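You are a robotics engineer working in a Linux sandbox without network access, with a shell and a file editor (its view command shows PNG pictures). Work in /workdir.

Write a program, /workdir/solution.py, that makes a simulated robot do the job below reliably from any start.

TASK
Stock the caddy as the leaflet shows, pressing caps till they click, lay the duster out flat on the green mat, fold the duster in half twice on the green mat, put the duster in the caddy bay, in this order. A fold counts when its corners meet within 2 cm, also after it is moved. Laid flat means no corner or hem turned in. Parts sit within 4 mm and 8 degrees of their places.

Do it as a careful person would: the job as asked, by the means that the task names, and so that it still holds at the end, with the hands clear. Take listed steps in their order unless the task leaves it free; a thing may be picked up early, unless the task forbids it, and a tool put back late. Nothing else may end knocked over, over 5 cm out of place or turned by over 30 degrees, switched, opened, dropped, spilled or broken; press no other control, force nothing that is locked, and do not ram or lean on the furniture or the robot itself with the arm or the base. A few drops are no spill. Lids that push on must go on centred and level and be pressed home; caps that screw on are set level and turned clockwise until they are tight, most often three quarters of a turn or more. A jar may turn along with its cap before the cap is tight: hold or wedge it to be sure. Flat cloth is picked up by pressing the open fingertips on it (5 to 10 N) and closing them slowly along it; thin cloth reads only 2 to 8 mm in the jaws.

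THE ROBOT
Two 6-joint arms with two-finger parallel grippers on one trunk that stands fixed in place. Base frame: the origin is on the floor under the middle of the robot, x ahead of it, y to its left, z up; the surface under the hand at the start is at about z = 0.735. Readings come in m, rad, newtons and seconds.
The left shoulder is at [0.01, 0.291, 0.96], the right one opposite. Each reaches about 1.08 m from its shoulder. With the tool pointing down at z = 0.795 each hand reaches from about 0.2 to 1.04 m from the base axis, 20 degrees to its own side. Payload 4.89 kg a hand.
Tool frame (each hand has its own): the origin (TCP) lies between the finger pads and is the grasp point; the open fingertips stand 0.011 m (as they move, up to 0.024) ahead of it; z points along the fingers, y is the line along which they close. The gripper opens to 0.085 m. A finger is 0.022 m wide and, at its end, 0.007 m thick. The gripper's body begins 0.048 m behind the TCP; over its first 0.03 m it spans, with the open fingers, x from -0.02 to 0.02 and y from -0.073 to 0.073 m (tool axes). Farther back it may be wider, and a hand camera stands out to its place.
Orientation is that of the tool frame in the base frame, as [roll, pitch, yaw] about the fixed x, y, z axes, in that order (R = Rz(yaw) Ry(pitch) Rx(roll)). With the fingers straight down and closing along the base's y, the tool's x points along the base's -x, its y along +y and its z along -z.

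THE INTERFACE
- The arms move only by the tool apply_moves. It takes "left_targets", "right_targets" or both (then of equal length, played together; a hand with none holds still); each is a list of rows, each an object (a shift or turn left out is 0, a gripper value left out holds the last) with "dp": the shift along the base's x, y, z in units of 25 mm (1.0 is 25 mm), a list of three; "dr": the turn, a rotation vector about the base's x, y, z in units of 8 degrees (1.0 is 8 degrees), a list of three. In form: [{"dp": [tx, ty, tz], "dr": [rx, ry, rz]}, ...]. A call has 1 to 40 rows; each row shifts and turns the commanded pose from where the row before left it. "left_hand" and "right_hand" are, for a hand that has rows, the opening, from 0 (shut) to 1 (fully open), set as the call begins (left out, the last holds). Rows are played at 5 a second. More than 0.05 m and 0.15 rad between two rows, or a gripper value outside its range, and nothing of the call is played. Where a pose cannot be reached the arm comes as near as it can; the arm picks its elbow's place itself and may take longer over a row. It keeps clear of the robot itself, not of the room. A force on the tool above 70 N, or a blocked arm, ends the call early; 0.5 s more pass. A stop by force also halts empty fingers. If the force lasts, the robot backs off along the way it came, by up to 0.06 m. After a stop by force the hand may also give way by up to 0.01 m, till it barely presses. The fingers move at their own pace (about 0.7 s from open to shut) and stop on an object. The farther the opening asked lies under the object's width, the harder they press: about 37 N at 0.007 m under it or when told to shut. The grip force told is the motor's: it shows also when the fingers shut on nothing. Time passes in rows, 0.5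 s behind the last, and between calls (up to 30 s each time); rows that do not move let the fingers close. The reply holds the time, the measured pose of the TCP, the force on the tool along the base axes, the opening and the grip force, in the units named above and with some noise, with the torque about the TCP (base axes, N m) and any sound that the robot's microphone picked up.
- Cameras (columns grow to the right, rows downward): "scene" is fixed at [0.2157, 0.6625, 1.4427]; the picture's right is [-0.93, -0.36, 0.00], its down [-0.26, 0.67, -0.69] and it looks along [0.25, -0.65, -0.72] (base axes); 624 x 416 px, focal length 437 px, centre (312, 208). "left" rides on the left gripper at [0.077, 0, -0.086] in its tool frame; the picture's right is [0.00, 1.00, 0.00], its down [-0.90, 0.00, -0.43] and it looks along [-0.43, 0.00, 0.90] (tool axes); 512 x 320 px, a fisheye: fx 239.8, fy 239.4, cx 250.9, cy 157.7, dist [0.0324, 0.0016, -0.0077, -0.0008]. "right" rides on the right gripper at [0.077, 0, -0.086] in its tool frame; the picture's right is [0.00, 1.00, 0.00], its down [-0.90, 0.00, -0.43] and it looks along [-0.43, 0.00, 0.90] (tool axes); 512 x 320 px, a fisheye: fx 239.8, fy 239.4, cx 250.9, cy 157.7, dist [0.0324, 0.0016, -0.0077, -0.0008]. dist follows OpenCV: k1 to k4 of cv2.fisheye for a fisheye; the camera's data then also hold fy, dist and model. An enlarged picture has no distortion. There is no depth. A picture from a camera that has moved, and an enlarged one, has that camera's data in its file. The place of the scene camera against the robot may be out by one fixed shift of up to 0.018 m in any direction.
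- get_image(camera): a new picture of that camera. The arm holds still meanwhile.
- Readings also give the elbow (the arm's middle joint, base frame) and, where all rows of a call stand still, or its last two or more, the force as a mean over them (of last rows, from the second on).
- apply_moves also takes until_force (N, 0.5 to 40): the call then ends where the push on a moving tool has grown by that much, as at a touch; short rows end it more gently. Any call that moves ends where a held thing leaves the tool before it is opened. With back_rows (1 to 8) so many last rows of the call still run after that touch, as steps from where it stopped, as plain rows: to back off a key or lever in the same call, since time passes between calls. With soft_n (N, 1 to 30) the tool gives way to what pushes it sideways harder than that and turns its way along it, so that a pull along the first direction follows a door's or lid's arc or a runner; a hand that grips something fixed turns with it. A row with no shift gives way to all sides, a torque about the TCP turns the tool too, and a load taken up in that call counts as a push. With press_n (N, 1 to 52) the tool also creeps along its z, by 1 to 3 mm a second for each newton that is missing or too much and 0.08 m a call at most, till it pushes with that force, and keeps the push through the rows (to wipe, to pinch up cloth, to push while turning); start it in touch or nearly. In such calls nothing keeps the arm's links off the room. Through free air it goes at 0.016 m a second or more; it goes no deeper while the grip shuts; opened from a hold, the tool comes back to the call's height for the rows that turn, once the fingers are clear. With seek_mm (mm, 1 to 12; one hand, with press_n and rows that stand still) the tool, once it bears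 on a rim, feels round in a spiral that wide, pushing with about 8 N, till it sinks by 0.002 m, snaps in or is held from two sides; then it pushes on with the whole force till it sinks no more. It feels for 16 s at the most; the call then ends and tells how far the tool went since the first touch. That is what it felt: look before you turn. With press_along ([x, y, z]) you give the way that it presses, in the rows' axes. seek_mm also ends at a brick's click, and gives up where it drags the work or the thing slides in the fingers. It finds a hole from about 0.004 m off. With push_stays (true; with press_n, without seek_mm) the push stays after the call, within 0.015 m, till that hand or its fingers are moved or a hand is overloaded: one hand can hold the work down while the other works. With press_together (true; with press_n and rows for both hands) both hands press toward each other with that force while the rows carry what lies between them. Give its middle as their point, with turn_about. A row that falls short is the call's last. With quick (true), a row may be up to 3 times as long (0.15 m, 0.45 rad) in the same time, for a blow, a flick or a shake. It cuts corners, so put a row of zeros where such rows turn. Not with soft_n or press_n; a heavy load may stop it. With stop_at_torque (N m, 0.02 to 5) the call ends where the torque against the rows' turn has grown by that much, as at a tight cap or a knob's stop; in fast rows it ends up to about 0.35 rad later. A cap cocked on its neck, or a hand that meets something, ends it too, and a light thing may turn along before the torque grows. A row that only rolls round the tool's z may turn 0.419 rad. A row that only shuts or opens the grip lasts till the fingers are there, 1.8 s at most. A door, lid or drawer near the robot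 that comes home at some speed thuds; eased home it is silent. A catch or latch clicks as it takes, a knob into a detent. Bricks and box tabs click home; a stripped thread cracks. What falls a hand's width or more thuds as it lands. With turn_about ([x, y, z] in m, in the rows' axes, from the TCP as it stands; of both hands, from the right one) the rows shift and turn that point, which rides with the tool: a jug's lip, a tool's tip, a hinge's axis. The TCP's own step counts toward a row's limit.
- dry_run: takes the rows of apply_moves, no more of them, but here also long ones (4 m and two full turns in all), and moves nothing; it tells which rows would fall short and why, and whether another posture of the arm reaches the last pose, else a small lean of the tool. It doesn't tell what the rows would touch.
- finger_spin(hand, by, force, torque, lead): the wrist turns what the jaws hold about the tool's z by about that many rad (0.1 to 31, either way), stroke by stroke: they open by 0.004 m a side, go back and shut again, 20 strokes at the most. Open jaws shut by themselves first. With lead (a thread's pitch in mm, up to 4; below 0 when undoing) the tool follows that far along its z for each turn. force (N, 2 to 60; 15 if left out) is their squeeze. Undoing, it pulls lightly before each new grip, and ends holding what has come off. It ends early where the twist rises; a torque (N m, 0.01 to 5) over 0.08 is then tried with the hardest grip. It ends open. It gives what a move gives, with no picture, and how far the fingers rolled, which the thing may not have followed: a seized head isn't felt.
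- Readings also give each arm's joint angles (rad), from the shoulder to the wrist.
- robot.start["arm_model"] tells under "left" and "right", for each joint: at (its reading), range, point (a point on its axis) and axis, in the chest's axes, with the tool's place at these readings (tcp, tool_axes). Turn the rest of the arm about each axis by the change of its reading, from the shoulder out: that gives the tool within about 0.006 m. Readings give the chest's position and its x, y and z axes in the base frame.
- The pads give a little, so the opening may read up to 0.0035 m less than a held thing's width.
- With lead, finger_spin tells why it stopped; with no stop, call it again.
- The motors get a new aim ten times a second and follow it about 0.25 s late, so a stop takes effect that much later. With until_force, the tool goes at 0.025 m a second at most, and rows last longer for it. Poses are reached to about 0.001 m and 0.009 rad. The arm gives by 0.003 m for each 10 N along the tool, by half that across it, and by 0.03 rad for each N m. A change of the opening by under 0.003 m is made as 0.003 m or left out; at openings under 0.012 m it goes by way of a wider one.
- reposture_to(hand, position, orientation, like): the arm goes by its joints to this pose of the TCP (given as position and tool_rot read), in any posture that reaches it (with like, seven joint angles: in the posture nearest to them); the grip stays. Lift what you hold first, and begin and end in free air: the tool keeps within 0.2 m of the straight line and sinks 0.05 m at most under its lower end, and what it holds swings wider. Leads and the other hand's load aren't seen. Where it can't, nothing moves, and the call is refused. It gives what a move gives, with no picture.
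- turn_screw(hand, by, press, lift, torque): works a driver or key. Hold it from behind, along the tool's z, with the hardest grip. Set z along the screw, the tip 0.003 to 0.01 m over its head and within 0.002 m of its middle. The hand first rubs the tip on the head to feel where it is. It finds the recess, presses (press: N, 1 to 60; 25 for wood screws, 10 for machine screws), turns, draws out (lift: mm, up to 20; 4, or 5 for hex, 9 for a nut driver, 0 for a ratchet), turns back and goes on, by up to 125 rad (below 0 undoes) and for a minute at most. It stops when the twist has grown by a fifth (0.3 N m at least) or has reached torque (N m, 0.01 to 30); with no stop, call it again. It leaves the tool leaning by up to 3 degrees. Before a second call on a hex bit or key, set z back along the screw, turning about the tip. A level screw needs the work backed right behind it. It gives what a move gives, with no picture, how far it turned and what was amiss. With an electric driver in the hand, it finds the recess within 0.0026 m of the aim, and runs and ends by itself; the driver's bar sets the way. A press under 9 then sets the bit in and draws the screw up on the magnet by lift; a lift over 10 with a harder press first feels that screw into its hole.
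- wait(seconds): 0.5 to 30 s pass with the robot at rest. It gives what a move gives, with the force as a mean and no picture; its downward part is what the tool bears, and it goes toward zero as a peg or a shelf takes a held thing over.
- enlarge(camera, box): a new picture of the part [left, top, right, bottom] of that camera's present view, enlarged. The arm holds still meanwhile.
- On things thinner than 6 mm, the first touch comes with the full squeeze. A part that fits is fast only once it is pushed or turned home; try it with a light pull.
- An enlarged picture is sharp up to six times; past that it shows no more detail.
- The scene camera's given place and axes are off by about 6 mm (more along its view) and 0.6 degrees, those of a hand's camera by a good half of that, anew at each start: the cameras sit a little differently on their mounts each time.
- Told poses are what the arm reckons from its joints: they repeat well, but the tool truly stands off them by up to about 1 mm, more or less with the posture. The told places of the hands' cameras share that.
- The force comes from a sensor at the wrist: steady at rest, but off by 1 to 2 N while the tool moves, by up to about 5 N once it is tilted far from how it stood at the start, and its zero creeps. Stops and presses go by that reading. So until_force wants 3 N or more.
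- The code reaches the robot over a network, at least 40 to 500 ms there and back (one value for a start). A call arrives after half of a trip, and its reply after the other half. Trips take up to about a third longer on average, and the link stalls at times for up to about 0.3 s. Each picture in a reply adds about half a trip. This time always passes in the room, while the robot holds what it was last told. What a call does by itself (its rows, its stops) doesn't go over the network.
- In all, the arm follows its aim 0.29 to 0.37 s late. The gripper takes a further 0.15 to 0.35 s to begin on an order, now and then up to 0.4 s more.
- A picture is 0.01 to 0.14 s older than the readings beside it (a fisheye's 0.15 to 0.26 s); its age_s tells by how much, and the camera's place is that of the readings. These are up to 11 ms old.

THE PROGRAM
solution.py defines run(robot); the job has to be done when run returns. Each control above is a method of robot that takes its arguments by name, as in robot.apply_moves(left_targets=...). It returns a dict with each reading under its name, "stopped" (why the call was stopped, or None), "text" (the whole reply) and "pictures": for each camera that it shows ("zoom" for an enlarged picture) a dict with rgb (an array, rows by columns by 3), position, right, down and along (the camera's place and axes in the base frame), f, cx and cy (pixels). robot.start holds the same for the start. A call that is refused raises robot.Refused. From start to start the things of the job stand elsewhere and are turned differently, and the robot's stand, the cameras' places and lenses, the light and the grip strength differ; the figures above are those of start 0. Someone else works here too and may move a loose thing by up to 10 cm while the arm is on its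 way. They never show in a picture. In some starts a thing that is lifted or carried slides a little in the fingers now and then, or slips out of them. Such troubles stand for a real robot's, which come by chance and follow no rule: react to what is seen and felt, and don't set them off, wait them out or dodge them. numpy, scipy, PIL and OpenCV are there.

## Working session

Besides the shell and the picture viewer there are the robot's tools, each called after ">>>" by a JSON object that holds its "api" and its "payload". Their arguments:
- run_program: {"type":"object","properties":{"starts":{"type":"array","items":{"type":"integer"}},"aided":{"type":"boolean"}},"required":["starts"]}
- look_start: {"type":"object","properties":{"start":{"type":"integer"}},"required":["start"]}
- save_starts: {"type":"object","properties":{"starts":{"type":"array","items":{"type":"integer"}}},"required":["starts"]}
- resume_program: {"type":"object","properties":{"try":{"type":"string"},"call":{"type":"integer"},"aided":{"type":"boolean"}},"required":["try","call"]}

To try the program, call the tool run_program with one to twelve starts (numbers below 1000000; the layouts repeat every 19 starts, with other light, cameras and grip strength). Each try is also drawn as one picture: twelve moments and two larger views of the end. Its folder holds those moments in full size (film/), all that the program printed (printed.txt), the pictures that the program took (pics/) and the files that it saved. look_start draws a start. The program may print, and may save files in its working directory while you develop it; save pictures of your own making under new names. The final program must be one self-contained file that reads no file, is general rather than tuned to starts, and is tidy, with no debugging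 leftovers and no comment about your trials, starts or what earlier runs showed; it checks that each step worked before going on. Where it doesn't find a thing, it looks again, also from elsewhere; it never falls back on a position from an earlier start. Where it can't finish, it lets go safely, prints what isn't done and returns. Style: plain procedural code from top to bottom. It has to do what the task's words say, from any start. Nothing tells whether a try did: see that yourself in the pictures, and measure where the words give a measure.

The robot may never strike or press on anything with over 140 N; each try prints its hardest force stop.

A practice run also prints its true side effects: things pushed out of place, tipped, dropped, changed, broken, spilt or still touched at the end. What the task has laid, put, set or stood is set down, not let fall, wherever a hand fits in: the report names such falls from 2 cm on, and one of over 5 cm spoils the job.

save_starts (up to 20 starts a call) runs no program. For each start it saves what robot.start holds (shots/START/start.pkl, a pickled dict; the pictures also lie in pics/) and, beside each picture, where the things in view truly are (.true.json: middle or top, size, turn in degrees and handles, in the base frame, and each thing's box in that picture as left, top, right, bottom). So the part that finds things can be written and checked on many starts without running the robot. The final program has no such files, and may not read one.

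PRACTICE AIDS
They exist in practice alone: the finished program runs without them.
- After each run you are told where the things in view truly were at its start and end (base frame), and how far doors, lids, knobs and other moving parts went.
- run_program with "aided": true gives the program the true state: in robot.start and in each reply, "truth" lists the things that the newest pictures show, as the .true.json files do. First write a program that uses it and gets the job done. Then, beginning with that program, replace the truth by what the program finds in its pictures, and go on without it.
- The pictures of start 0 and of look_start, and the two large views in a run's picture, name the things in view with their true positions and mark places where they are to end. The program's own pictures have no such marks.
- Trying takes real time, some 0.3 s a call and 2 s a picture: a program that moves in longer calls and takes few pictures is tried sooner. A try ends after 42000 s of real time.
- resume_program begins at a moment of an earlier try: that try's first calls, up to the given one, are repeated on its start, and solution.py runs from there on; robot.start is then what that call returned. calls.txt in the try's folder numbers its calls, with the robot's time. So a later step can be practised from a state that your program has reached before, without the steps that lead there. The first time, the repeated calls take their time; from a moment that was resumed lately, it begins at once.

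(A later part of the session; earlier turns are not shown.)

>>> {"api": "run_program", "payload": {"starts": [202,203,204,205,206,207,208,209,210,211,212,216]}}

```text
start 202: the program ran to its end; ended at 1138 s after 656 calls; force stops 0; side effects: none; picture: runs/095_start202/film.png
truly, at the start (base frame, m): cleaning caddy middle [0.51, -0.046, 0.749], turned -133.0 degrees; cleaner bottle middle [0.51, -0.388, 0.779], turned -142.0 degrees; swab tube middle [0.442, -0.386, 0.77], turned 68.0 degrees; dusting brush middle [0.419, -0.248, 0.775], turned -148.0 degrees; air blower middle [0.821, -0.299, 0.787], turned -164.0 degrees; bottle cap middle [0.57, -0.285, 0.747], turned 70.0 degrees; tube cap middle [0.73, -0.301, 0.745], turned -172.0 degrees; brush cap middle [0.637, -0.399, 0.749], turned -9.0 degrees; duster middle [0.789, -0.116, 0.756], its own corners [[0.737, -0.14, 0.736], [0.707, -0.078, 0.739], [0.842, -0.135, 0.736], [0.822, -0.209, 0.736]], 20% lying open; green mat top [0.587, 0.231, 0.737], turned -91.0 degrees; caddy bay top [0.492, -0.029, 0.742], turned -133.0 degrees; short antenna middle [0.7, -0.451, 0.784], turned 89.0 degrees; radio housing middle [0.629, -0.52, 0.795], turned -91.0 degrees; channel knob middle [0.53, -0.468, 0.745], turned 89.0 degrees; antenna holder middle [0.7, -0.451, 0.747], turned -91.0 degrees; volume knob middle [0.499, -0.547, 0.743], turned 89.0 degrees
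truly, at the end (base frame, m): cleaning caddy middle [0.51, -0.046, 0.749], turned -133.0 degrees; cleaner bottle middle [0.635, -0.061, 0.785], turned -47.0 degrees; swab tube middle [0.602, -0.097, 0.776], turned 164.0 degrees; dusting brush middle [0.572, -0.129, 0.781], turned -108.0 degrees; air blower middle [0.537, -0.165, 0.793], turned -117.0 degrees; bottle cap middle [0.635, -0.061, 0.826], turned 139.0 degrees; tube cap middle [0.602, -0.097, 0.807], turned -124.0 degrees; brush cap middle [0.572, -0.129, 0.807], turned 24.0 degrees; duster middle [0.494, -0.049, 0.746], its own corners [[0.482, 0.047, 0.748], [0.49, 0.05, 0.748], [0.491, 0.049, 0.747], [0.489, 0.049, 0.744]], 27% lying open; green mat top [0.587, 0.231, 0.737], turned -91.0 degrees; caddy bay top [0.493, -0.029, 0.742], turned -133.0 degrees; radio housing middle [0.629, -0.52, 0.795], turned -91.0 degrees; red tape gun middle [0.562, 0.546, 0.764], turned 9.0 degrees; channel knob middle [0.53, -0.468, 0.745], turned 89.0 degrees; volume knob middle [0.499, -0.547, 0.743], turned 89.0 degrees; short antenna middle [0.7, -0.451, 0.784], turned 89.0 degrees
truly, parts that move: spares carton right bottom flap turns from 90 (shut) to 0 (open) degrees: -0 at the start, -0 to -0 on the way, -0 at the end; spares carton right wall turns from 90 (shut) to 0 (open) degrees: 2 at the start, 2 to 2 on the way, 2 at the end; spares carton back bottom flap turns from 90 (shut) to 0 (open) degrees: 0 at the start, 0 to 0 on the way, 0 at the end; spares carton back wall turns from 90 (shut) to 0 (open) degrees: 178 at the start, 178 to 178 on the way, 178 at the end; spares carton right top flap turns from 90 (shut) to 0 (open) degrees: -0 at the start, -0 to -0 on the way, -0 at the end; spares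 carton back top flap turns from 90 (shut) to 0 (open) degrees: 0 at the start, 0 to 0 on the way, 0 at the end

start 203: the program ran to its end; ended at 2022 s after 1240 calls; force stops 0; side effects: none; picture: runs/095_start203/film.png
truly, at the start (base frame, m): cleaning caddy middle [0.543, 0.019, 0.749], turned -172.0 degrees; cleaner bottle middle [0.684, -0.173, 0.779], turned -92.0 degrees; swab tube middle [0.467, -0.287, 0.77], turned -89.0 degrees; dusting brush middle [0.835, -0.236, 0.775], turned 44.0 degrees; air blower middle [0.563, -0.196, 0.787], turned 171.0 degrees; bottle cap middle [0.6, -0.303, 0.747], turned -79.0 degrees; tube cap middle [0.436, -0.193, 0.745], turned -112.0 degrees; brush cap middle [0.824, -0.129, 0.749], turned 153.0 degrees; duster middle [0.834, -0.021, 0.755], its own corners [[0.775, -0.066, 0.736], [0.749, 0.004, 0.756], [0.92, 0.01, 0.736], [0.901, -0.074, 0.743]], 23% lying open; green mat top [0.612, 0.288, 0.737], turned -84.0 degrees; caddy bay top [0.54, 0.043, 0.742], turned -172.0 degrees; radio housing middle [0.74, -0.453, 0.795], turned -84.0 degrees; channel knob middle [0.636, -0.413, 0.745], turned 96.0 degrees; short antenna middle [0.803, -0.377, 0.784], turned 96.0 degrees; leaflet middle [0.953, 0.281, 0.868], turned -84.0 degrees; volume knob middle [0.614, -0.496, 0.743], turned 96.0 degrees
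truly, at the end (base frame, m): cleaning caddy middle [0.543, 0.019, 0.749], turned -172.0 degrees; cleaner bottle middle [0.629, -0.072, 0.785], turned -69.0 degrees; swab tube middle [0.581, -0.077, 0.776], turned -93.0 degrees; dusting brush middle [0.538, -0.083, 0.781], turned 49.0 degrees; air blower middle [0.488, -0.09, 0.793], turned 169.0 degrees; bottle cap middle [0.629, -0.072, 0.826], turned -93.0 degrees; tube cap middle [0.581, -0.077, 0.807], turned 151.0 degrees; brush cap middle [0.538, -0.084, 0.807], turned -60.0 degrees; duster middle [0.527, 0.024, 0.746], its own corners [[0.585, 0.101, 0.762], [0.582, 0.1, 0.756], [0.584, 0.105, 0.744], [0.573, 0.106, 0.754]], 26% lying open; green mat top [0.612, 0.288, 0.737], turned -84.0 degrees; caddy bay top [0.54, 0.044, 0.742], turned -172.0 degrees; red tape gun middle [0.551, 0.597, 0.764], turned 16.0 degrees; volume knob middle [0.614, -0.496, 0.743], turned 96.0 degrees; channel knob middle [0.636, -0.413, 0.745], turned 96.0 degrees; radio housing middle [0.74, -0.453, 0.795], turned -84.0 degrees; spares carton right bottom flap middle [0.427, 0.802, 0.74], turned to -0.0 degrees (shut 90.0, open 0.0)
truly, parts that move: spares carton right bottom flap turns from 90 (shut) to 0 (open) degrees: -0 at the start, -0 to -0 on the way, -0 at the end; spares carton right wall turns from 90 (shut) to 0 (open) degrees: 2 at the start, 2 to 2 on the way, 2 at the end; spares carton back bottom flap turns from 90 (shut) to 0 (open) degrees: 0 at the start, 0 to 0 on the way, 0 at the end; spares carton back wall turns from 90 (shut) to 0 (open) degrees: 178 at the start, 178 to 178 on the way, 178 at the end; spares carton right top flap turns from 90 (shut) to 0 (open) degrees: -0 at the start, -0 to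 -0 on the way, -0 at the end; spares carton back top flap turns from 90 (shut) to 0 (open) degrees: 0 at the start, 0 to 0 on the way, 0 at the end

start 204: the program ran to its end; ended at 1458 s after 901 calls; force stops 0; side effects: none; picture: runs/095_start204/film.png
truly, at the start (base frame, m): cleaning caddy middle [0.534, 0.063, 0.749], turned 19.0 degrees; cleaner bottle middle [0.713, -0.251, 0.779], turned -138.0 degrees; swab tube middle [0.533, -0.123, 0.77], turned -13.0 degrees; dusting brush middle [0.603, -0.288, 0.775], turned 60.0 degrees; air blower middle [0.459, -0.228, 0.787], turned -78.0 degrees; bottle cap middle [0.647, -0.16, 0.747], turned -66.0 degrees; tube cap middle [0.443, -0.14, 0.745], turned -32.0 degrees; brush cap middle [0.673, -0.327, 0.749], turned -81.0 degrees; duster middle [0.798, -0.026, 0.752], its own corners [[0.732, -0.074, 0.736], [0.708, 0.011, 0.744], [0.853, -0.033, 0.736], [0.829, -0.119, 0.736]], 24% lying open; green mat top [0.603, 0.316, 0.737], turned -88.0 degrees; caddy bay top [0.542, 0.04, 0.742], turned 19.0 degrees; short antenna middle [0.747, -0.361, 0.784], turned 92.0 degrees; radio housing middle [0.679, -0.433, 0.795], turned -88.0 degrees; channel knob middle [0.578, -0.385, 0.745], turned 92.0 degrees; leaflet middle [0.931, 0.306, 0.868], turned -90.0 degrees; antenna holder middle [0.747, -0.361, 0.747], turned -88.0 degrees
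truly, at the end (base frame, m): cleaning caddy middle [0.536, 0.065, 0.749], turned 19.0 degrees; cleaner bottle middle [0.432, 0.135, 0.787], turned -30.0 degrees; swab tube middle [0.478, 0.151, 0.778], turned -92.0 degrees; dusting brush middle [0.52, 0.166, 0.783], turned 79.0 degrees; air blower middle [0.567, 0.182, 0.795], turned -67.0 degrees; bottle cap middle [0.432, 0.134, 0.828], turned -59.0 degrees; tube cap middle [0.478, 0.151, 0.809], turned -56.0 degrees; brush cap middle [0.52, 0.165, 0.809], turned 34.0 degrees; duster middle [0.527, 0.062, 0.747], its own corners [[0.621, 0.03, 0.743], [0.617, 0.036, 0.761], [0.618, 0.022, 0.753], [0.618, 0.03, 0.751]], 26% lying open; green mat top [0.603, 0.316, 0.737], turned -88.0 degrees; caddy bay top [0.544, 0.042, 0.742], turned 19.0 degrees; red tape gun middle [0.564, 0.629, 0.764], turned 12.0 degrees; volume knob middle [0.55, -0.466, 0.743], turned 92.0 degrees; radio housing middle [0.679, -0.433, 0.795], turned -88.0 degrees; channel knob middle [0.578, -0.385, 0.745], turned 92.0 degrees; short antenna middle [0.747, -0.361, 0.784], turned 92.0 degrees
truly, parts that move: spares carton right bottom flap turns from 90 (shut) to 0 (open) degrees: -0 at the start, -0 to -0 on the way, -0 at the end; spares carton right top flap turns from 90 (shut) to 0 (open) degrees: -0 at the start, -0 to -0 on the way, -0 at the end; spares carton right wall turns from 90 (shut) to 0 (open) degrees: 2 at the start, 2 to 2 on the way, 2 at the end; spares carton back top flap turns from 90 (shut) to 0 (open) degrees: 0 at the start, 0 to 0 on the way, 0 at the end; spares carton back bottom flap turns from 90 (shut) to 0 (open) degrees: 0 at the start, 0 to 0 on the way, 0 at the end

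start 205: the program ran to its end; ended at 1119 s after 709 calls; force stops 0; side effects: none; picture: runs/095_start205/film.png
truly, at the start (base frame, m): cleaning caddy middle [0.554, -0.035, 0.749], turned 65.0 degrees; cleaner bottle middle [0.503, -0.372, 0.779], turned 90.0 degrees; swab tube middle [0.669, -0.415, 0.77], turned 64.0 degrees; dusting brush middle [0.461, -0.317, 0.775], turned 146.0 degrees; air blower middle [0.444, -0.248, 0.787], turned -83.0 degrees; bottle cap middle [0.675, -0.221, 0.747], turned -176.0 degrees; tube cap middle [0.771, -0.16, 0.745], turned 12.0 degrees; brush cap middle [0.562, -0.463, 0.749], turned 28.0 degrees; duster middle [0.839, -0.075, 0.754], its own corners [[0.751, -0.135, 0.741], [0.757, -0.052, 0.742], [0.9, -0.083, 0.756], [0.885, -0.158, 0.736]], 20% lying open; green mat top [0.58, 0.242, 0.737], turned -84.0 degrees; caddy bay top [0.576, -0.045, 0.742], turned 65.0 degrees; short antenna middle [0.78, -0.419, 0.784], turned 96.0 degrees; radio housing middle [0.718, -0.497, 0.795], turned -84.0 degrees; channel knob middle [0.613, -0.458, 0.745], turned 96.0 degrees; antenna holder middle [0.78, -0.419, 0.747], turned -84.0 degrees; leaflet middle [0.921, 0.24, 0.868], turned -84.0 degrees
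truly, at the end (base frame, m): cleaning caddy middle [0.555, -0.035, 0.749], turned 65.0 degrees; cleaner bottle middle [0.432, -0.061, 0.785], turned 73.0 degrees; swab tube middle [0.451, -0.017, 0.777], turned 142.0 degrees; dusting brush middle [0.471, 0.023, 0.782], turned -123.0 degrees; air blower middle [0.492, 0.069, 0.795], turned -24.0 degrees; bottle cap middle [0.431, -0.061, 0.826], turned 150.0 degrees; tube cap middle [0.451, -0.017, 0.808], turned -1.0 degrees; brush cap middle [0.471, 0.023, 0.808], turned 84.0 degrees; duster middle [0.555, -0.047, 0.746], its own corners [[0.648, -0.015, 0.757], [0.642, -0.005, 0.756], [0.645, -0.007, 0.749], [0.644, -0.012, 0.754]], 26% lying open; green mat top [0.58, 0.242, 0.737], turned -84.0 degrees; caddy bay top [0.577, -0.045, 0.742], turned 65.0 degrees; red tape gun middle [0.514, 0.551, 0.764], turned 16.0 degrees; channel knob middle [0.613, -0.458, 0.745], turned 96.0 degrees; volume knob middle [0.593, -0.541, 0.743], turned 96.0 degrees; radio housing middle [0.718, -0.497, 0.795], turned -84.0 degrees; spares carton right wall middle [0.476, 0.764, 0.74], turned to 2.0 degrees (shut 90.0, open 0.0)
truly, parts that move: spares carton right wall turns from 90 (shut) to 0 (open) degrees: 2 at the start, 2 to 2 on the way, 2 at the end; spares carton right bottom flap turns from 90 (shut) to 0 (open) degrees: -0 at the start, -0 to -0 on the way, -0 at the end; spares carton back wall turns from 90 (shut) to 0 (open) degrees: 178 at the start, 178 to 178 on the way, 178 at the end; spares carton back bottom flap turns from 90 (shut) to 0 (open) degrees: 0 at the start, 0 to 0 on the way, 0 at the end; spares carton right top flap turns from 90 (shut) to 0 (open) degrees: -0 at the start, -0 to -0 on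 the way, -0 at the end; spares carton back top flap turns from 90 (shut) to 0 (open) degrees: 0 at the start, 0 to 0 on the way, 0 at the end

start 206: the program ran to its end; ended at 2345 s after 1420 calls; force stops 0; side effects: none; picture: runs/095_start206/film.png
truly, at the start (base frame, m): cleaning caddy middle [0.445, -0.045, 0.749], turned -131.0 degrees; cleaner bottle middle [0.32, -0.412, 0.779], turned -7.0 degrees; swab tube middle [0.314, -0.276, 0.77], turned 110.0 degrees; dusting brush middle [0.401, -0.341, 0.775], turned -1.0 degrees; air blower middle [0.781, -0.395, 0.787], turned 36.0 degrees; bottle cap middle [0.494, -0.422, 0.747], turned -166.0 degrees; tube cap middle [0.39, -0.429, 0.745], turned 147.0 degrees; brush cap middle [0.514, -0.288, 0.749], turned -146.0 degrees; duster middle [0.692, -0.175, 0.754], its own corners [[0.586, -0.208, 0.748], [0.606, -0.134, 0.751], [0.77, -0.174, 0.736], [0.746, -0.242, 0.738]], 23% lying open; green mat top [0.533, 0.199, 0.737], turned -95.0 degrees; caddy bay top [0.427, -0.029, 0.742], turned -131.0 degrees; short antenna middle [0.596, -0.49, 0.784], turned 85.0 degrees; radio housing middle [0.52, -0.553, 0.795], turned -95.0 degrees; channel knob middle [0.425, -0.495, 0.745], turned 85.0 degrees; antenna holder middle [0.596, -0.49, 0.747], turned -95.0 degrees; volume knob middle [0.388, -0.571, 0.743], turned 85.0 degrees
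truly, at the end (base frame, m): cleaning caddy middle [0.446, -0.046, 0.749], turned -131.0 degrees; cleaner bottle middle [0.571, -0.056, 0.785], turned 71.0 degrees; swab tube middle [0.54, -0.092, 0.776], turned 146.0 degrees; dusting brush middle [0.511, -0.125, 0.781], turned 57.0 degrees; air blower middle [0.479, -0.163, 0.793], turned 94.0 degrees; bottle cap middle [0.572, -0.056, 0.826], turned 5.0 degrees; tube cap middle [0.54, -0.092, 0.807], turned -115.0 degrees; brush cap middle [0.512, -0.125, 0.807], turned -25.0 degrees; duster middle [0.427, -0.052, 0.746], its own corners [[0.413, 0.044, 0.75], [0.415, 0.046, 0.746], [0.41, 0.041, 0.764], [0.417, 0.045, 0.757]], 26% lying open; green mat top [0.533, 0.199, 0.737], turned -95.0 degrees; caddy bay top [0.427, -0.03, 0.742], turned -131.0 degrees; radio housing middle [0.52, -0.553, 0.795], turned -95.0 degrees; short antenna middle [0.596, -0.49, 0.784], turned 85.0 degrees; red tape gun middle [0.53, 0.514, 0.764], turned 5.0 degrees; channel knob middle [0.425, -0.495, 0.745], turned 85.0 degrees; antenna holder middle [0.596, -0.49, 0.747], turned -95.0 degrees
truly, parts that move: spares carton right bottom flap turns from 90 (shut) to 0 (open) degrees: -0 at the start, -0 to -0 on the way, -0 at the end; spares carton right wall turns from 90 (shut) to 0 (open) degrees: 2 at the start, 2 to 2 on the way, 2 at the end; spares carton back bottom flap turns from 90 (shut) to 0 (open) degrees: 0 at the start, 0 to 0 on the way, 0 at the end; spares carton back wall turns from 90 (shut) to 0 (open) degrees: 178 at the start, 178 to 178 on the way, 178 at the end; spares carton right top flap turns from 90 (shut) to 0 (open) degrees: -0 at the start, -0 to -0 on the way, -0 at the end; spares carton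 back top flap turns from 90 (shut) to 0 (open) degrees: 0 at the start, 0 to 0 on the way, 0 at the end

start 207: the program ran to its end; ended at 1089 s after 673 calls; force stops 0; side effects: none; picture: runs/095_start207/film.png
truly, at the start (base frame, m): cleaning caddy middle [0.398, -0.019, 0.749], turned 88.0 degrees; cleaner bottle middle [0.714, -0.282, 0.779], turned 83.0 degrees; swab tube middle [0.416, -0.414, 0.77], turned -129.0 degrees; dusting brush middle [0.537, -0.311, 0.775], turned 71.0 degrees; air blower middle [0.318, -0.212, 0.787], turned 82.0 degrees; bottle cap middle [0.458, -0.338, 0.747], turned -114.0 degrees; tube cap middle [0.395, -0.359, 0.745], turned -69.0 degrees; brush cap middle [0.439, -0.263, 0.749], turned 38.0 degrees; duster middle [0.694, -0.183, 0.752], its own corners [[0.636, -0.195, 0.736], [0.607, -0.138, 0.744], [0.748, -0.204, 0.736], [0.76, -0.261, 0.738]], 23% lying open; green mat top [0.486, 0.192, 0.737], turned -90.0 degrees; caddy bay top [0.423, -0.019, 0.742], turned 88.0 degrees; leaflet middle [0.814, 0.166, 0.868], turned -90.0 degrees; short antenna middle [0.611, -0.489, 0.784], turned 90.0 degrees; antenna holder middle [0.611, -0.489, 0.747], turned -90.0 degrees; radio housing middle [0.541, -0.559, 0.795], turned -90.0 degrees; channel knob middle [0.441, -0.508, 0.745], turned 90.0 degrees
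truly, at the end (base frame, m): cleaning caddy middle [0.397, -0.019, 0.749], turned 88.0 degrees; cleaner bottle middle [0.294, -0.089, 0.785], turned 84.0 degrees; swab tube middle [0.296, -0.041, 0.777], turned -124.0 degrees; dusting brush middle [0.298, 0.002, 0.782], turned 161.0 degrees; air blower middle [0.299, 0.053, 0.795], turned 155.0 degrees; bottle cap middle [0.294, -0.09, 0.826], turned 97.0 degrees; tube cap middle [0.295, -0.042, 0.808], turned 9.0 degrees; brush cap middle [0.298, 0.002, 0.808], turned 83.0 degrees; duster middle [0.41, -0.033, 0.746], its own corners [[0.491, 0.026, 0.75], [0.48, 0.033, 0.751], [0.488, 0.03, 0.744], [0.488, 0.027, 0.748]], 26% lying open; green mat top [0.486, 0.192, 0.737], turned -90.0 degrees; caddy bay top [0.422, -0.02, 0.742], turned 88.0 degrees; radio housing middle [0.541, -0.559, 0.795], turned -90.0 degrees; red tape gun middle [0.455, 0.506, 0.764], turned 10.0 degrees; short antenna middle [0.611, -0.489, 0.784], turned 90.0 degrees; channel knob middle [0.441, -0.508, 0.745], turned 90.0 degrees; spares carton right wall middle [0.442, 0.721, 0.74], turned to 2.0 degrees (shut 90.0, open 0.0)
truly, parts that move: spares carton right wall turns from 90 (shut) to 0 (open) degrees: 2 at the start, 2 to 2 on the way, 2 at the end; spares carton right top flap turns from 90 (shut) to 0 (open) degrees: -0 at the start, -0 to -0 on the way, -0 at the end; spares carton back wall turns from 90 (shut) to 0 (open) degrees: 178 at the start, 178 to 178 on the way, 178 at the end; spares carton back top flap turns from 90 (shut) to 0 (open) degrees: 0 at the start, 0 to 0 on the way, 0 at the end; spares carton right bottom flap turns from 90 (shut) to 0 (open) degrees: -0 at the start, -0 to -0 on the way, -0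 at the end

start 208: the program ran to its end; ended at 1534 s after 800 calls; force stops 0; side effects: none; picture: runs/095_start208/film.png
truly, at the start (base frame, m): cleaning caddy middle [0.57, -0.133, 0.748], turned -93.0 degrees; cleaner bottle middle [0.715, -0.275, 0.779], turned 90.0 degrees; swab tube middle [0.502, -0.428, 0.77], turned -87.0 degrees; dusting brush middle [0.557, -0.375, 0.775], turned 169.0 degrees; air blower middle [0.439, -0.301, 0.787], turned 75.0 degrees; bottle cap middle [0.619, -0.276, 0.747], turned -73.0 degrees; tube cap middle [0.701, -0.411, 0.745], turned -121.0 degrees; brush cap middle [0.628, -0.396, 0.749], turned 127.0 degrees; duster middle [0.822, -0.19, 0.757], its own corners [[0.784, -0.228, 0.736], [0.737, -0.176, 0.743], [0.84, -0.208, 0.796], [0.877, -0.29, 0.736]], 20% lying open; green mat top [0.653, 0.189, 0.737], turned -93.0 degrees; caddy bay top [0.545, -0.132, 0.741], turned -93.0 degrees; radio housing middle [0.672, -0.563, 0.795], turned -93.0 degrees; short antenna middle [0.745, -0.496, 0.784], turned 87.0 degrees; channel knob middle [0.575, -0.508, 0.745], turned 87.0 degrees; antenna holder middle [0.745, -0.496, 0.747], turned -93.0 degrees; volume knob middle [0.541, -0.587, 0.743], turned 87.0 degrees
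truly, at the end (base frame, m): cleaning caddy middle [0.569, -0.135, 0.748], turned -93.0 degrees; cleaner bottle middle [0.674, -0.067, 0.785], turned 83.0 degrees; swab tube middle [0.671, -0.115, 0.776], turned 7.0 degrees; dusting brush middle [0.669, -0.159, 0.781], turned -96.0 degrees; air blower middle [0.666, -0.209, 0.793], turned 139.0 degrees; bottle cap middle [0.674, -0.067, 0.826], turned -65.0 degrees; tube cap middle [0.671, -0.115, 0.807], turned 11.0 degrees; brush cap middle [0.669, -0.159, 0.807], turned 164.0 degrees; duster middle [0.56, -0.154, 0.745], its own corners [[0.49, -0.086, 0.75], [0.501, -0.077, 0.745], [0.491, -0.086, 0.753], [0.489, -0.084, 0.742]], 27% lying open; green mat top [0.653, 0.189, 0.737], turned -93.0 degrees; caddy bay top [0.544, -0.133, 0.741], turned -93.0 degrees; channel knob middle [0.575, -0.508, 0.745], turned 87.0 degrees; radio housing middle [0.672, -0.563, 0.795], turned -93.0 degrees; spares carton right bottom flap middle [0.543, 0.725, 0.74], turned to -0.0 degrees (shut 90.0, open 0.0); red tape gun middle [0.637, 0.504, 0.764], turned 7.0 degrees; volume knob middle [0.541, -0.587, 0.743], turned 87.0 degrees
truly, parts that move: spares carton right bottom flap turns from 90 (shut) to 0 (open) degrees: -0 at the start, -0 to -0 on the way, -0 at the end; spares carton back bottom flap turns from 90 (shut) to 0 (open) degrees: 0 at the start, 0 to 0 on the way, 0 at the end; spares carton right wall turns from 90 (shut) to 0 (open) degrees: 2 at the start, 2 to 2 on the way, 2 at the end; spares carton back wall turns from 90 (shut) to 0 (open) degrees: 178 at the start, 178 to 178 on the way, 178 at the end; spares carton right top flap turns from 90 (shut) to 0 (open) degrees: -0 at the start, -0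 to -0 on the way, -0 at the end; spares carton back top flap turns from 90 (shut) to 0 (open) degrees: 0 at the start, 0 to 0 on the way, 0 at the end

start 209: the program ran to its end; ended at 4559 s after 2475 calls; force stops 0; side effects: none; picture: runs/095_start209/film.png
truly, at the start (base frame, m): cleaning caddy middle [0.417, -0.156, 0.748], turned -88.0 degrees; cleaner bottle middle [0.706, -0.31, 0.779], turned -120.0 degrees; swab tube middle [0.391, -0.35, 0.77], turned -94.0 degrees; dusting brush middle [0.513, -0.306, 0.775], turned -5.0 degrees; air blower middle [0.398, -0.481, 0.787], turned 50.0 degrees; bottle cap middle [0.591, -0.359, 0.747], turned 0.0 degrees; tube cap middle [0.521, -0.357, 0.745], turned -156.0 degrees; brush cap middle [0.323, -0.324, 0.749], turned 140.0 degrees; duster middle [0.694, -0.178, 0.755], its own corners [[0.612, -0.231, 0.739], [0.607, -0.146, 0.741], [0.744, -0.201, 0.755], [0.746, -0.27, 0.736]], 21% lying open; green mat top [0.458, 0.171, 0.737], turned -86.0 degrees; caddy bay top [0.393, -0.156, 0.741], turned -88.0 degrees; radio housing middle [0.563, -0.574, 0.795], turned -86.0 degrees; short antenna middle [0.628, -0.499, 0.784], turned 94.0 degrees; antenna holder middle [0.628, -0.499, 0.747], turned -86.0 degrees; channel knob middle [0.46, -0.531, 0.745], turned 94.0 degrees; leaflet middle [0.796, 0.153, 0.868], turned -86.0 degrees
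truly, at the end (base frame, m): cleaning caddy middle [0.412, -0.273, 0.748], turned -146.0 degrees; cleaner bottle middle [0.531, -0.315, 0.785], turned 61.0 degrees; swab tube middle [0.491, -0.342, 0.776], turned -71.0 degrees; dusting brush middle [0.454, -0.367, 0.781], turned 100.0 degrees; air blower middle [0.412, -0.395, 0.793], turned 113.0 degrees; bottle cap middle [0.531, -0.315, 0.826], turned -4.0 degrees; tube cap middle [0.491, -0.342, 0.807], turned 144.0 degrees; brush cap middle [0.454, -0.367, 0.807], turned -48.0 degrees; duster middle [0.479, 0.145, 0.739], its own corners [[0.634, 0.012, 0.738], [0.352, -0.003, 0.744], [0.326, 0.283, 0.745], [0.609, 0.29, 0.748]], 100% lying open; green mat top [0.458, 0.171, 0.737], turned -86.0 degrees; caddy bay top [0.399, -0.252, 0.741], turned -146.0 degrees; red tape gun middle [0.407, 0.482, 0.764], turned 14.0 degrees; radio housing middle [0.563, -0.574, 0.795], turned -86.0 degrees; short antenna middle [0.628, -0.499, 0.784], turned 94.0 degrees; channel knob middle [0.46, -0.531, 0.745], turned 94.0 degrees; spares carton back top flap middle [0.47, 0.738, 0.747], turned to 0.0 degrees (shut 90.0, open 0.0)
truly, parts that move: spares carton back top flap turns from 90 (shut) to 0 (open) degrees: 0 at the start, 0 to 0 on the way, 0 at the end; spares carton back wall turns from 90 (shut) to 0 (open) degrees: 178 at the start, 178 to 178 on the way, 178 at the end; spares carton back bottom flap turns from 90 (shut) to 0 (open) degrees: 0 at the start, 0 to 0 on the way, 0 at the end; spares carton right top flap turns from 90 (shut) to 0 (open) degrees: -0 at the start, -0 to -0 on the way, -0 at the end; spares carton right wall turns from 90 (shut) to 0 (open) degrees: 2 at the start, 2 to 2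 on the way, 2 at the end
not done: lay the duster flat, fold it twice and put it in the bay; put the caddy back; check the caddy - the duster won't come right

start 210: the program ran to its end; ended at 1097 s after 750 calls; force stops 0; side effects: none; picture: runs/095_start210/film.png
truly, at the start (base frame, m): cleaning caddy middle [0.565, -0.132, 0.748], turned -87.0 degrees; cleaner bottle middle [0.499, -0.41, 0.779], turned -176.0 degrees; swab tube middle [0.617, -0.461, 0.77], turned 43.0 degrees; dusting brush middle [0.84, -0.267, 0.775], turned -11.0 degrees; air blower middle [0.647, -0.348, 0.787], turned -141.0 degrees; bottle cap middle [0.498, -0.324, 0.747], turned 63.0 degrees; tube cap middle [0.708, -0.272, 0.745], turned 56.0 degrees; brush cap middle [0.674, -0.422, 0.749], turned -103.0 degrees; duster middle [0.831, -0.123, 0.755], its own corners [[0.77, -0.166, 0.736], [0.747, -0.094, 0.756], [0.919, -0.096, 0.736], [0.895, -0.179, 0.743]], 23% lying open; green mat top [0.624, 0.196, 0.737], turned -87.0 degrees; caddy bay top [0.541, -0.134, 0.741], turned -87.0 degrees; channel knob middle [0.615, -0.505, 0.745], turned 93.0 degrees; leaflet middle [0.954, 0.188, 0.868], turned -86.0 degrees; radio housing middle [0.717, -0.55, 0.795], turned -87.0 degrees; short antenna middle [0.784, -0.477, 0.784], turned 93.0 degrees; volume knob middle [0.589, -0.587, 0.743], turned 93.0 degrees
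truly, at the end (base frame, m): cleaning caddy middle [0.565, -0.132, 0.748], turned -87.0 degrees; cleaner bottle middle [0.663, -0.053, 0.785], turned -33.0 degrees; swab tube middle [0.661, -0.123, 0.771], turned -6.0 degrees; dusting brush middle [0.84, -0.267, 0.775], turned -11.0 degrees; air blower middle [0.647, -0.348, 0.787], turned -141.0 degrees; bottle cap middle [0.663, -0.053, 0.826], turned 91.0 degrees; tube cap middle [0.708, -0.272, 0.745], turned 56.0 degrees; brush cap middle [0.674, -0.422, 0.749], turned -103.0 degrees; duster middle [0.831, -0.123, 0.755], its own corners [[0.77, -0.166, 0.736], [0.747, -0.094, 0.756], [0.919, -0.096, 0.736], [0.895, -0.179, 0.743]], 23% lying open; green mat top [0.624, 0.196, 0.737], turned -87.0 degrees; caddy bay top [0.541, -0.134, 0.741], turned -87.0 degrees; red tape gun middle [0.578, 0.508, 0.764], turned 13.0 degrees; spares carton right bottom flap middle [0.463, 0.718, 0.74], turned to -0.0 degrees (shut 90.0, open 0.0); spares carton back bottom flap middle [0.457, 0.753, 0.747], turned to 0.0 degrees (shut 90.0, open 0.0); channel knob middle [0.615, -0.505, 0.745], turned 93.0 degrees; spares carton right wall middle [0.553, 0.723, 0.74], turned to 2.0 degrees (shut 90.0, open 0.0)
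truly, parts that move: spares carton right bottom flap turns from 90 (shut) to 0 (open) degrees: -0 at the start, -0 to -0 on the way, -0 at the end; spares carton back bottom flap turns from 90 (shut) to 0 (open) degrees: 0 at the start, 0 to 0 on the way, 0 at the end; spares carton right wall turns from 90 (shut) to 0 (open) degrees: 2 at the start, 2 to 2 on the way, 2 at the end; spares carton back wall turns from 90 (shut) to 0 (open) degrees: 178 at the start, 178 to 178 on the way, 178 at the end
trying again: the tube is not to be found
not done: stock the caddy; make room on the mat; lay the duster flat, fold it twice and put it in the bay; put the caddy back; check the caddy - the tube can't be picked up

start 211: the program ran to its end; ended at 2276 s after 1200 calls; force stops 0; side effects: none; picture: runs/095_start211/film.png
truly, at the start (base frame, m): cleaning caddy middle [0.475, -0.072, 0.749], turned 140.0 degrees; cleaner bottle middle [0.577, -0.262, 0.779], turned 0.0 degrees; swab tube middle [0.833, -0.132, 0.77], turned 77.0 degrees; dusting brush middle [0.528, -0.291, 0.775], turned 178.0 degrees; air blower middle [0.412, -0.405, 0.787], turned 27.0 degrees; bottle cap middle [0.669, -0.326, 0.747], turned -144.0 degrees; tube cap middle [0.627, -0.389, 0.745], turned 21.0 degrees; brush cap middle [0.844, -0.257, 0.749], turned -104.0 degrees; duster middle [0.736, -0.087, 0.755], its own corners [[0.677, -0.133, 0.736], [0.651, -0.062, 0.756], [0.822, -0.056, 0.736], [0.803, -0.14, 0.743]], 23% lying open; green mat top [0.515, 0.222, 0.737], turned -85.0 degrees; caddy bay top [0.49, -0.054, 0.742], turned 140.0 degrees; short antenna middle [0.704, -0.443, 0.784], turned 95.0 degrees; radio housing middle [0.641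, -0.519, 0.795], turned -85.0 degrees; antenna holder middle [0.704, -0.443, 0.747], turned -85.0 degrees; channel knob middle [0.537, -0.479, 0.745], turned 95.0 degrees; leaflet middle [0.847, 0.24, 0.868], turned -86.0 degrees
truly, at the end (base frame, m): cleaning caddy middle [0.475, -0.071, 0.749], turned 141.0 degrees; cleaner bottle middle [0.468, -0.196, 0.785], turned 84.0 degrees; swab tube middle [0.431, -0.165, 0.776], turned -99.0 degrees; dusting brush middle [0.397, -0.138, 0.781], turned 139.0 degrees; air blower middle [0.358, -0.106, 0.793], turned 6.0 degrees; bottle cap middle [0.467, -0.196, 0.826], turned -99.0 degrees; tube cap middle [0.431, -0.166, 0.807], turned -8.0 degrees; brush cap middle [0.397, -0.138, 0.807], turned -120.0 degrees; duster middle [0.488, -0.075, 0.746], its own corners [[0.473, 0.022, 0.744], [0.476, 0.023, 0.745], [0.478, 0.027, 0.749], [0.472, 0.004, 0.768]], 27% lying open; green mat top [0.515, 0.222, 0.737], turned -85.0 degrees; caddy bay top [0.49, -0.052, 0.742], turned 141.0 degrees; red tape gun middle [0.455, 0.532, 0.764], turned 15.0 degrees; radio housing middle [0.641, -0.519, 0.795], turned -85.0 degrees; channel knob middle [0.537, -0.479, 0.745], turned 95.0 degrees; volume knob middle [0.514, -0.562, 0.743], turned 95.0 degrees; spares carton right wall middle [0.421, 0.745, 0.74], turned to 2.0 degrees (shut 90.0, open 0.0)
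truly, parts that move: spares carton right wall turns from 90 (shut) to 0 (open) degrees: 2 at the start, 2 to 2 on the way, 2 at the end; spares carton right top flap turns from 90 (shut) to 0 (open) degrees: -0 at the start, -0 to -0 on the way, -0 at the end; spares carton back wall turns from 90 (shut) to 0 (open) degrees: 178 at the start, 178 to 178 on the way, 178 at the end; spares carton right bottom flap turns from 90 (shut) to 0 (open) degrees: -0 at the start, -0 to -0 on the way, -0 at the end; spares carton back top flap turns from 90 (shut) to 0 (open) degrees: 0 at the start, 0 to 0 on the way, 0 at the end

start 212: the program ran to its end; ended at 4538 s after 2450 calls; force stops 0; side effects: none; picture: runs/095_start212/film.png
truly, at the start (base frame, m): cleaning caddy middle [0.483, -0.076, 0.749], turned -8.0 degrees; cleaner bottle middle [0.679, -0.266, 0.779], turned 90.0 degrees; swab tube middle [0.621, -0.363, 0.77], turned -79.0 degrees; dusting brush middle [0.394, -0.436, 0.775], turned -48.0 degrees; air blower middle [0.46, -0.406, 0.787], turned -134.0 degrees; bottle cap middle [0.475, -0.286, 0.747], turned 101.0 degrees; tube cap middle [0.686, -0.358, 0.745], turned 106.0 degrees; brush cap middle [0.829, -0.255, 0.749], turned -89.0 degrees; duster middle [0.73, -0.116, 0.755], its own corners [[0.672, -0.162, 0.736], [0.645, -0.092, 0.756], [0.816, -0.084, 0.736], [0.798, -0.168, 0.743]], 23% lying open; green mat top [0.505, 0.19, 0.737], turned -84.0 degrees; caddy bay top [0.48, -0.1, 0.742], turned -8.0 degrees; radio housing middle [0.641, -0.549, 0.795], turned -84.0 degrees; short antenna middle [0.703, -0.472, 0.784], turned 96.0 degrees; channel knob middle [0.536, -0.51, 0.745], turned 96.0 degrees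; antenna holder middle [0.703, -0.472, 0.747], turned -84.0 degrees; volume knob middle [0.515, -0.593, 0.743], turned 96.0 degrees
truly, at the end (base frame, m): cleaning caddy middle [0.476, -0.254, 0.748], turned 116.0 degrees; cleaner bottle middle [0.417, -0.365, 0.785], turned -120.0 degrees; swab tube middle [0.396, -0.321, 0.776], turned 44.0 degrees; dusting brush middle [0.377, -0.281, 0.781], turned 82.0 degrees; air blower middle [0.355, -0.237, 0.793], turned -1.0 degrees; bottle cap middle [0.417, -0.365, 0.826], turned 166.0 degrees; tube cap middle [0.396, -0.321, 0.807], turned -108.0 degrees; brush cap middle [0.377, -0.281, 0.807], turned 38.0 degrees; duster middle [0.517, 0.176, 0.738], its own corners [[0.675, 0.045, 0.746], [0.401, 0.033, 0.749], [0.354, 0.307, 0.742], [0.644, 0.33, 0.75]], 100% lying open; green mat top [0.505, 0.19, 0.737], turned -84.0 degrees; caddy bay top [0.498, -0.243, 0.741], turned 116.0 degrees; red tape gun middle [0.441, 0.499, 0.764], turned 16.0 degrees; channel knob middle [0.536, -0.51, 0.745], turned 96.0 degrees; radio housing middle [0.641, -0.549, 0.795], turned -84.0 degrees; spares carton right wall middle [0.403, 0.712, 0.74], turned to 2.0 degrees (shut 90.0, open 0.0); spares carton right top flap middle [0.493, 0.722, 0.74], turned to -0.0 degrees (shut 90.0, open 0.0)
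truly, parts that move: spares carton right wall turns from 90 (shut) to 0 (open) degrees: 2 at the start, 2 to 2 on the way, 2 at the end; spares carton right top flap turns from 90 (shut) to 0 (open) degrees: -0 at the start, -0 to -0 on the way, -0 at the end; spares carton back wall turns from 90 (shut) to 0 (open) degrees: 178 at the start, 178 to 178 on the way, 178 at the end; spares carton back top flap turns from 90 (shut) to 0 (open) degrees: 0 at the start, 0 to 0 on the way, 0 at the end; spares carton right bottom flap turns from 90 (shut) to 0 (open) degrees: -0 at the start, -0 to -0 on the way, -0 at the end; spares carton back bottom flap turns from 90 (shut) to 0 (open) degrees: 0 at the start, 0 to 0 on the way, 0 at the end
not done: lay the duster flat, fold it twice and put it in the bay; put the caddy back; check the caddy - the duster won't come right

start 216: the program ran to its end; ended at 1196 s after 725 calls; force stops 0; side effects: none; picture: runs/095_start216/film.png
truly, at the start (base frame, m): cleaning caddy middle [0.384, -0.002, 0.749], turned -139.0 degrees; cleaner bottle middle [0.674, -0.213, 0.779], turned -175.0 degrees; swab tube middle [0.334, -0.25, 0.77], turned 103.0 degrees; dusting brush middle [0.44, -0.383, 0.775], turned 88.0 degrees; air blower middle [0.49, -0.305, 0.787], turned -16.0 degrees; bottle cap middle [0.261, -0.252, 0.747], turned 122.0 degrees; tube cap middle [0.35, -0.376, 0.745], turned 124.0 degrees; brush cap middle [0.694, -0.37, 0.749], turned 123.0 degrees; duster middle [0.667, -0.136, 0.751], its own corners [[0.597, -0.162, 0.736], [0.562, -0.099, 0.748], [0.751, -0.135, 0.736], [0.731, -0.206, 0.736]], 27% lying open; green mat top [0.455, 0.22, 0.737], turned -91.0 degrees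; caddy bay top [0.368, 0.016, 0.742], turned -139.0 degrees; leaflet middle [0.787, 0.184, 0.868], turned -90.0 degrees; short antenna middle [0.564, -0.463, 0.784], turned 89.0 degrees; radio housing middle [0.493, -0.531, 0.795], turned -91.0 degrees; antenna holder middle [0.564, -0.463, 0.747], turned -91.0 degrees; channel knob middle [0.394, -0.479, 0.745], turned 89.0 degrees
truly, at the end (base frame, m): cleaning caddy middle [0.382, -0.001, 0.749], turned -139.0 degrees; cleaner bottle middle [0.504, -0.029, 0.785], turned 129.0 degrees; swab tube middle [0.468, -0.06, 0.776], turned 133.0 degrees; dusting brush middle [0.434, -0.089, 0.781], turned 132.0 degrees; air blower middle [0.397, -0.122, 0.793], turned 25.0 degrees; bottle cap middle [0.505, -0.029, 0.826], turned 154.0 degrees; tube cap middle [0.468, -0.061, 0.807], turned 180.0 degrees; brush cap middle [0.435, -0.09, 0.807], turned 116.0 degrees; duster middle [0.364, -0.007, 0.746], its own corners [[0.365, 0.091, 0.745], [0.359, 0.089, 0.75], [0.374, 0.092, 0.751], [0.364, 0.091, 0.751]], 27% lying open; green mat top [0.455, 0.22, 0.737], turned -91.0 degrees; caddy bay top [0.366, 0.017, 0.742], turned -139.0 degrees; radio housing middle [0.493, -0.531, 0.795], turned -91.0 degrees; short antenna middle [0.564, -0.463, 0.784], turned 89.0 degrees; red tape gun middle [0.432, 0.535, 0.764], turned 9.0 degrees; channel knob middle [0.394, -0.479, 0.745], turned 89.0 degrees; antenna holder middle [0.564, -0.463, 0.747], turned -91.0 degrees
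truly, parts that move: spares carton right wall turns from 90 (shut) to 0 (open) degrees: 2 at the start, 2 to 2 on the way, 2 at the end; spares carton right top flap turns from 90 (shut) to 0 (open) degrees: -0 at the start, -0 to -0 on the way, -0 at the end; spares carton back wall turns from 90 (shut) to 0 (open) degrees: 178 at the start, 178 to 178 on the way, 178 at the end; spares carton back top flap turns from 90 (shut) to 0 (open) degrees: 0 at the start, 0 to 0 on the way, 0 at the end; spares carton right bottom flap turns from 90 (shut) to 0 (open) degrees: -0 at the start, -0 to -0 on the way, -0 at the end
```

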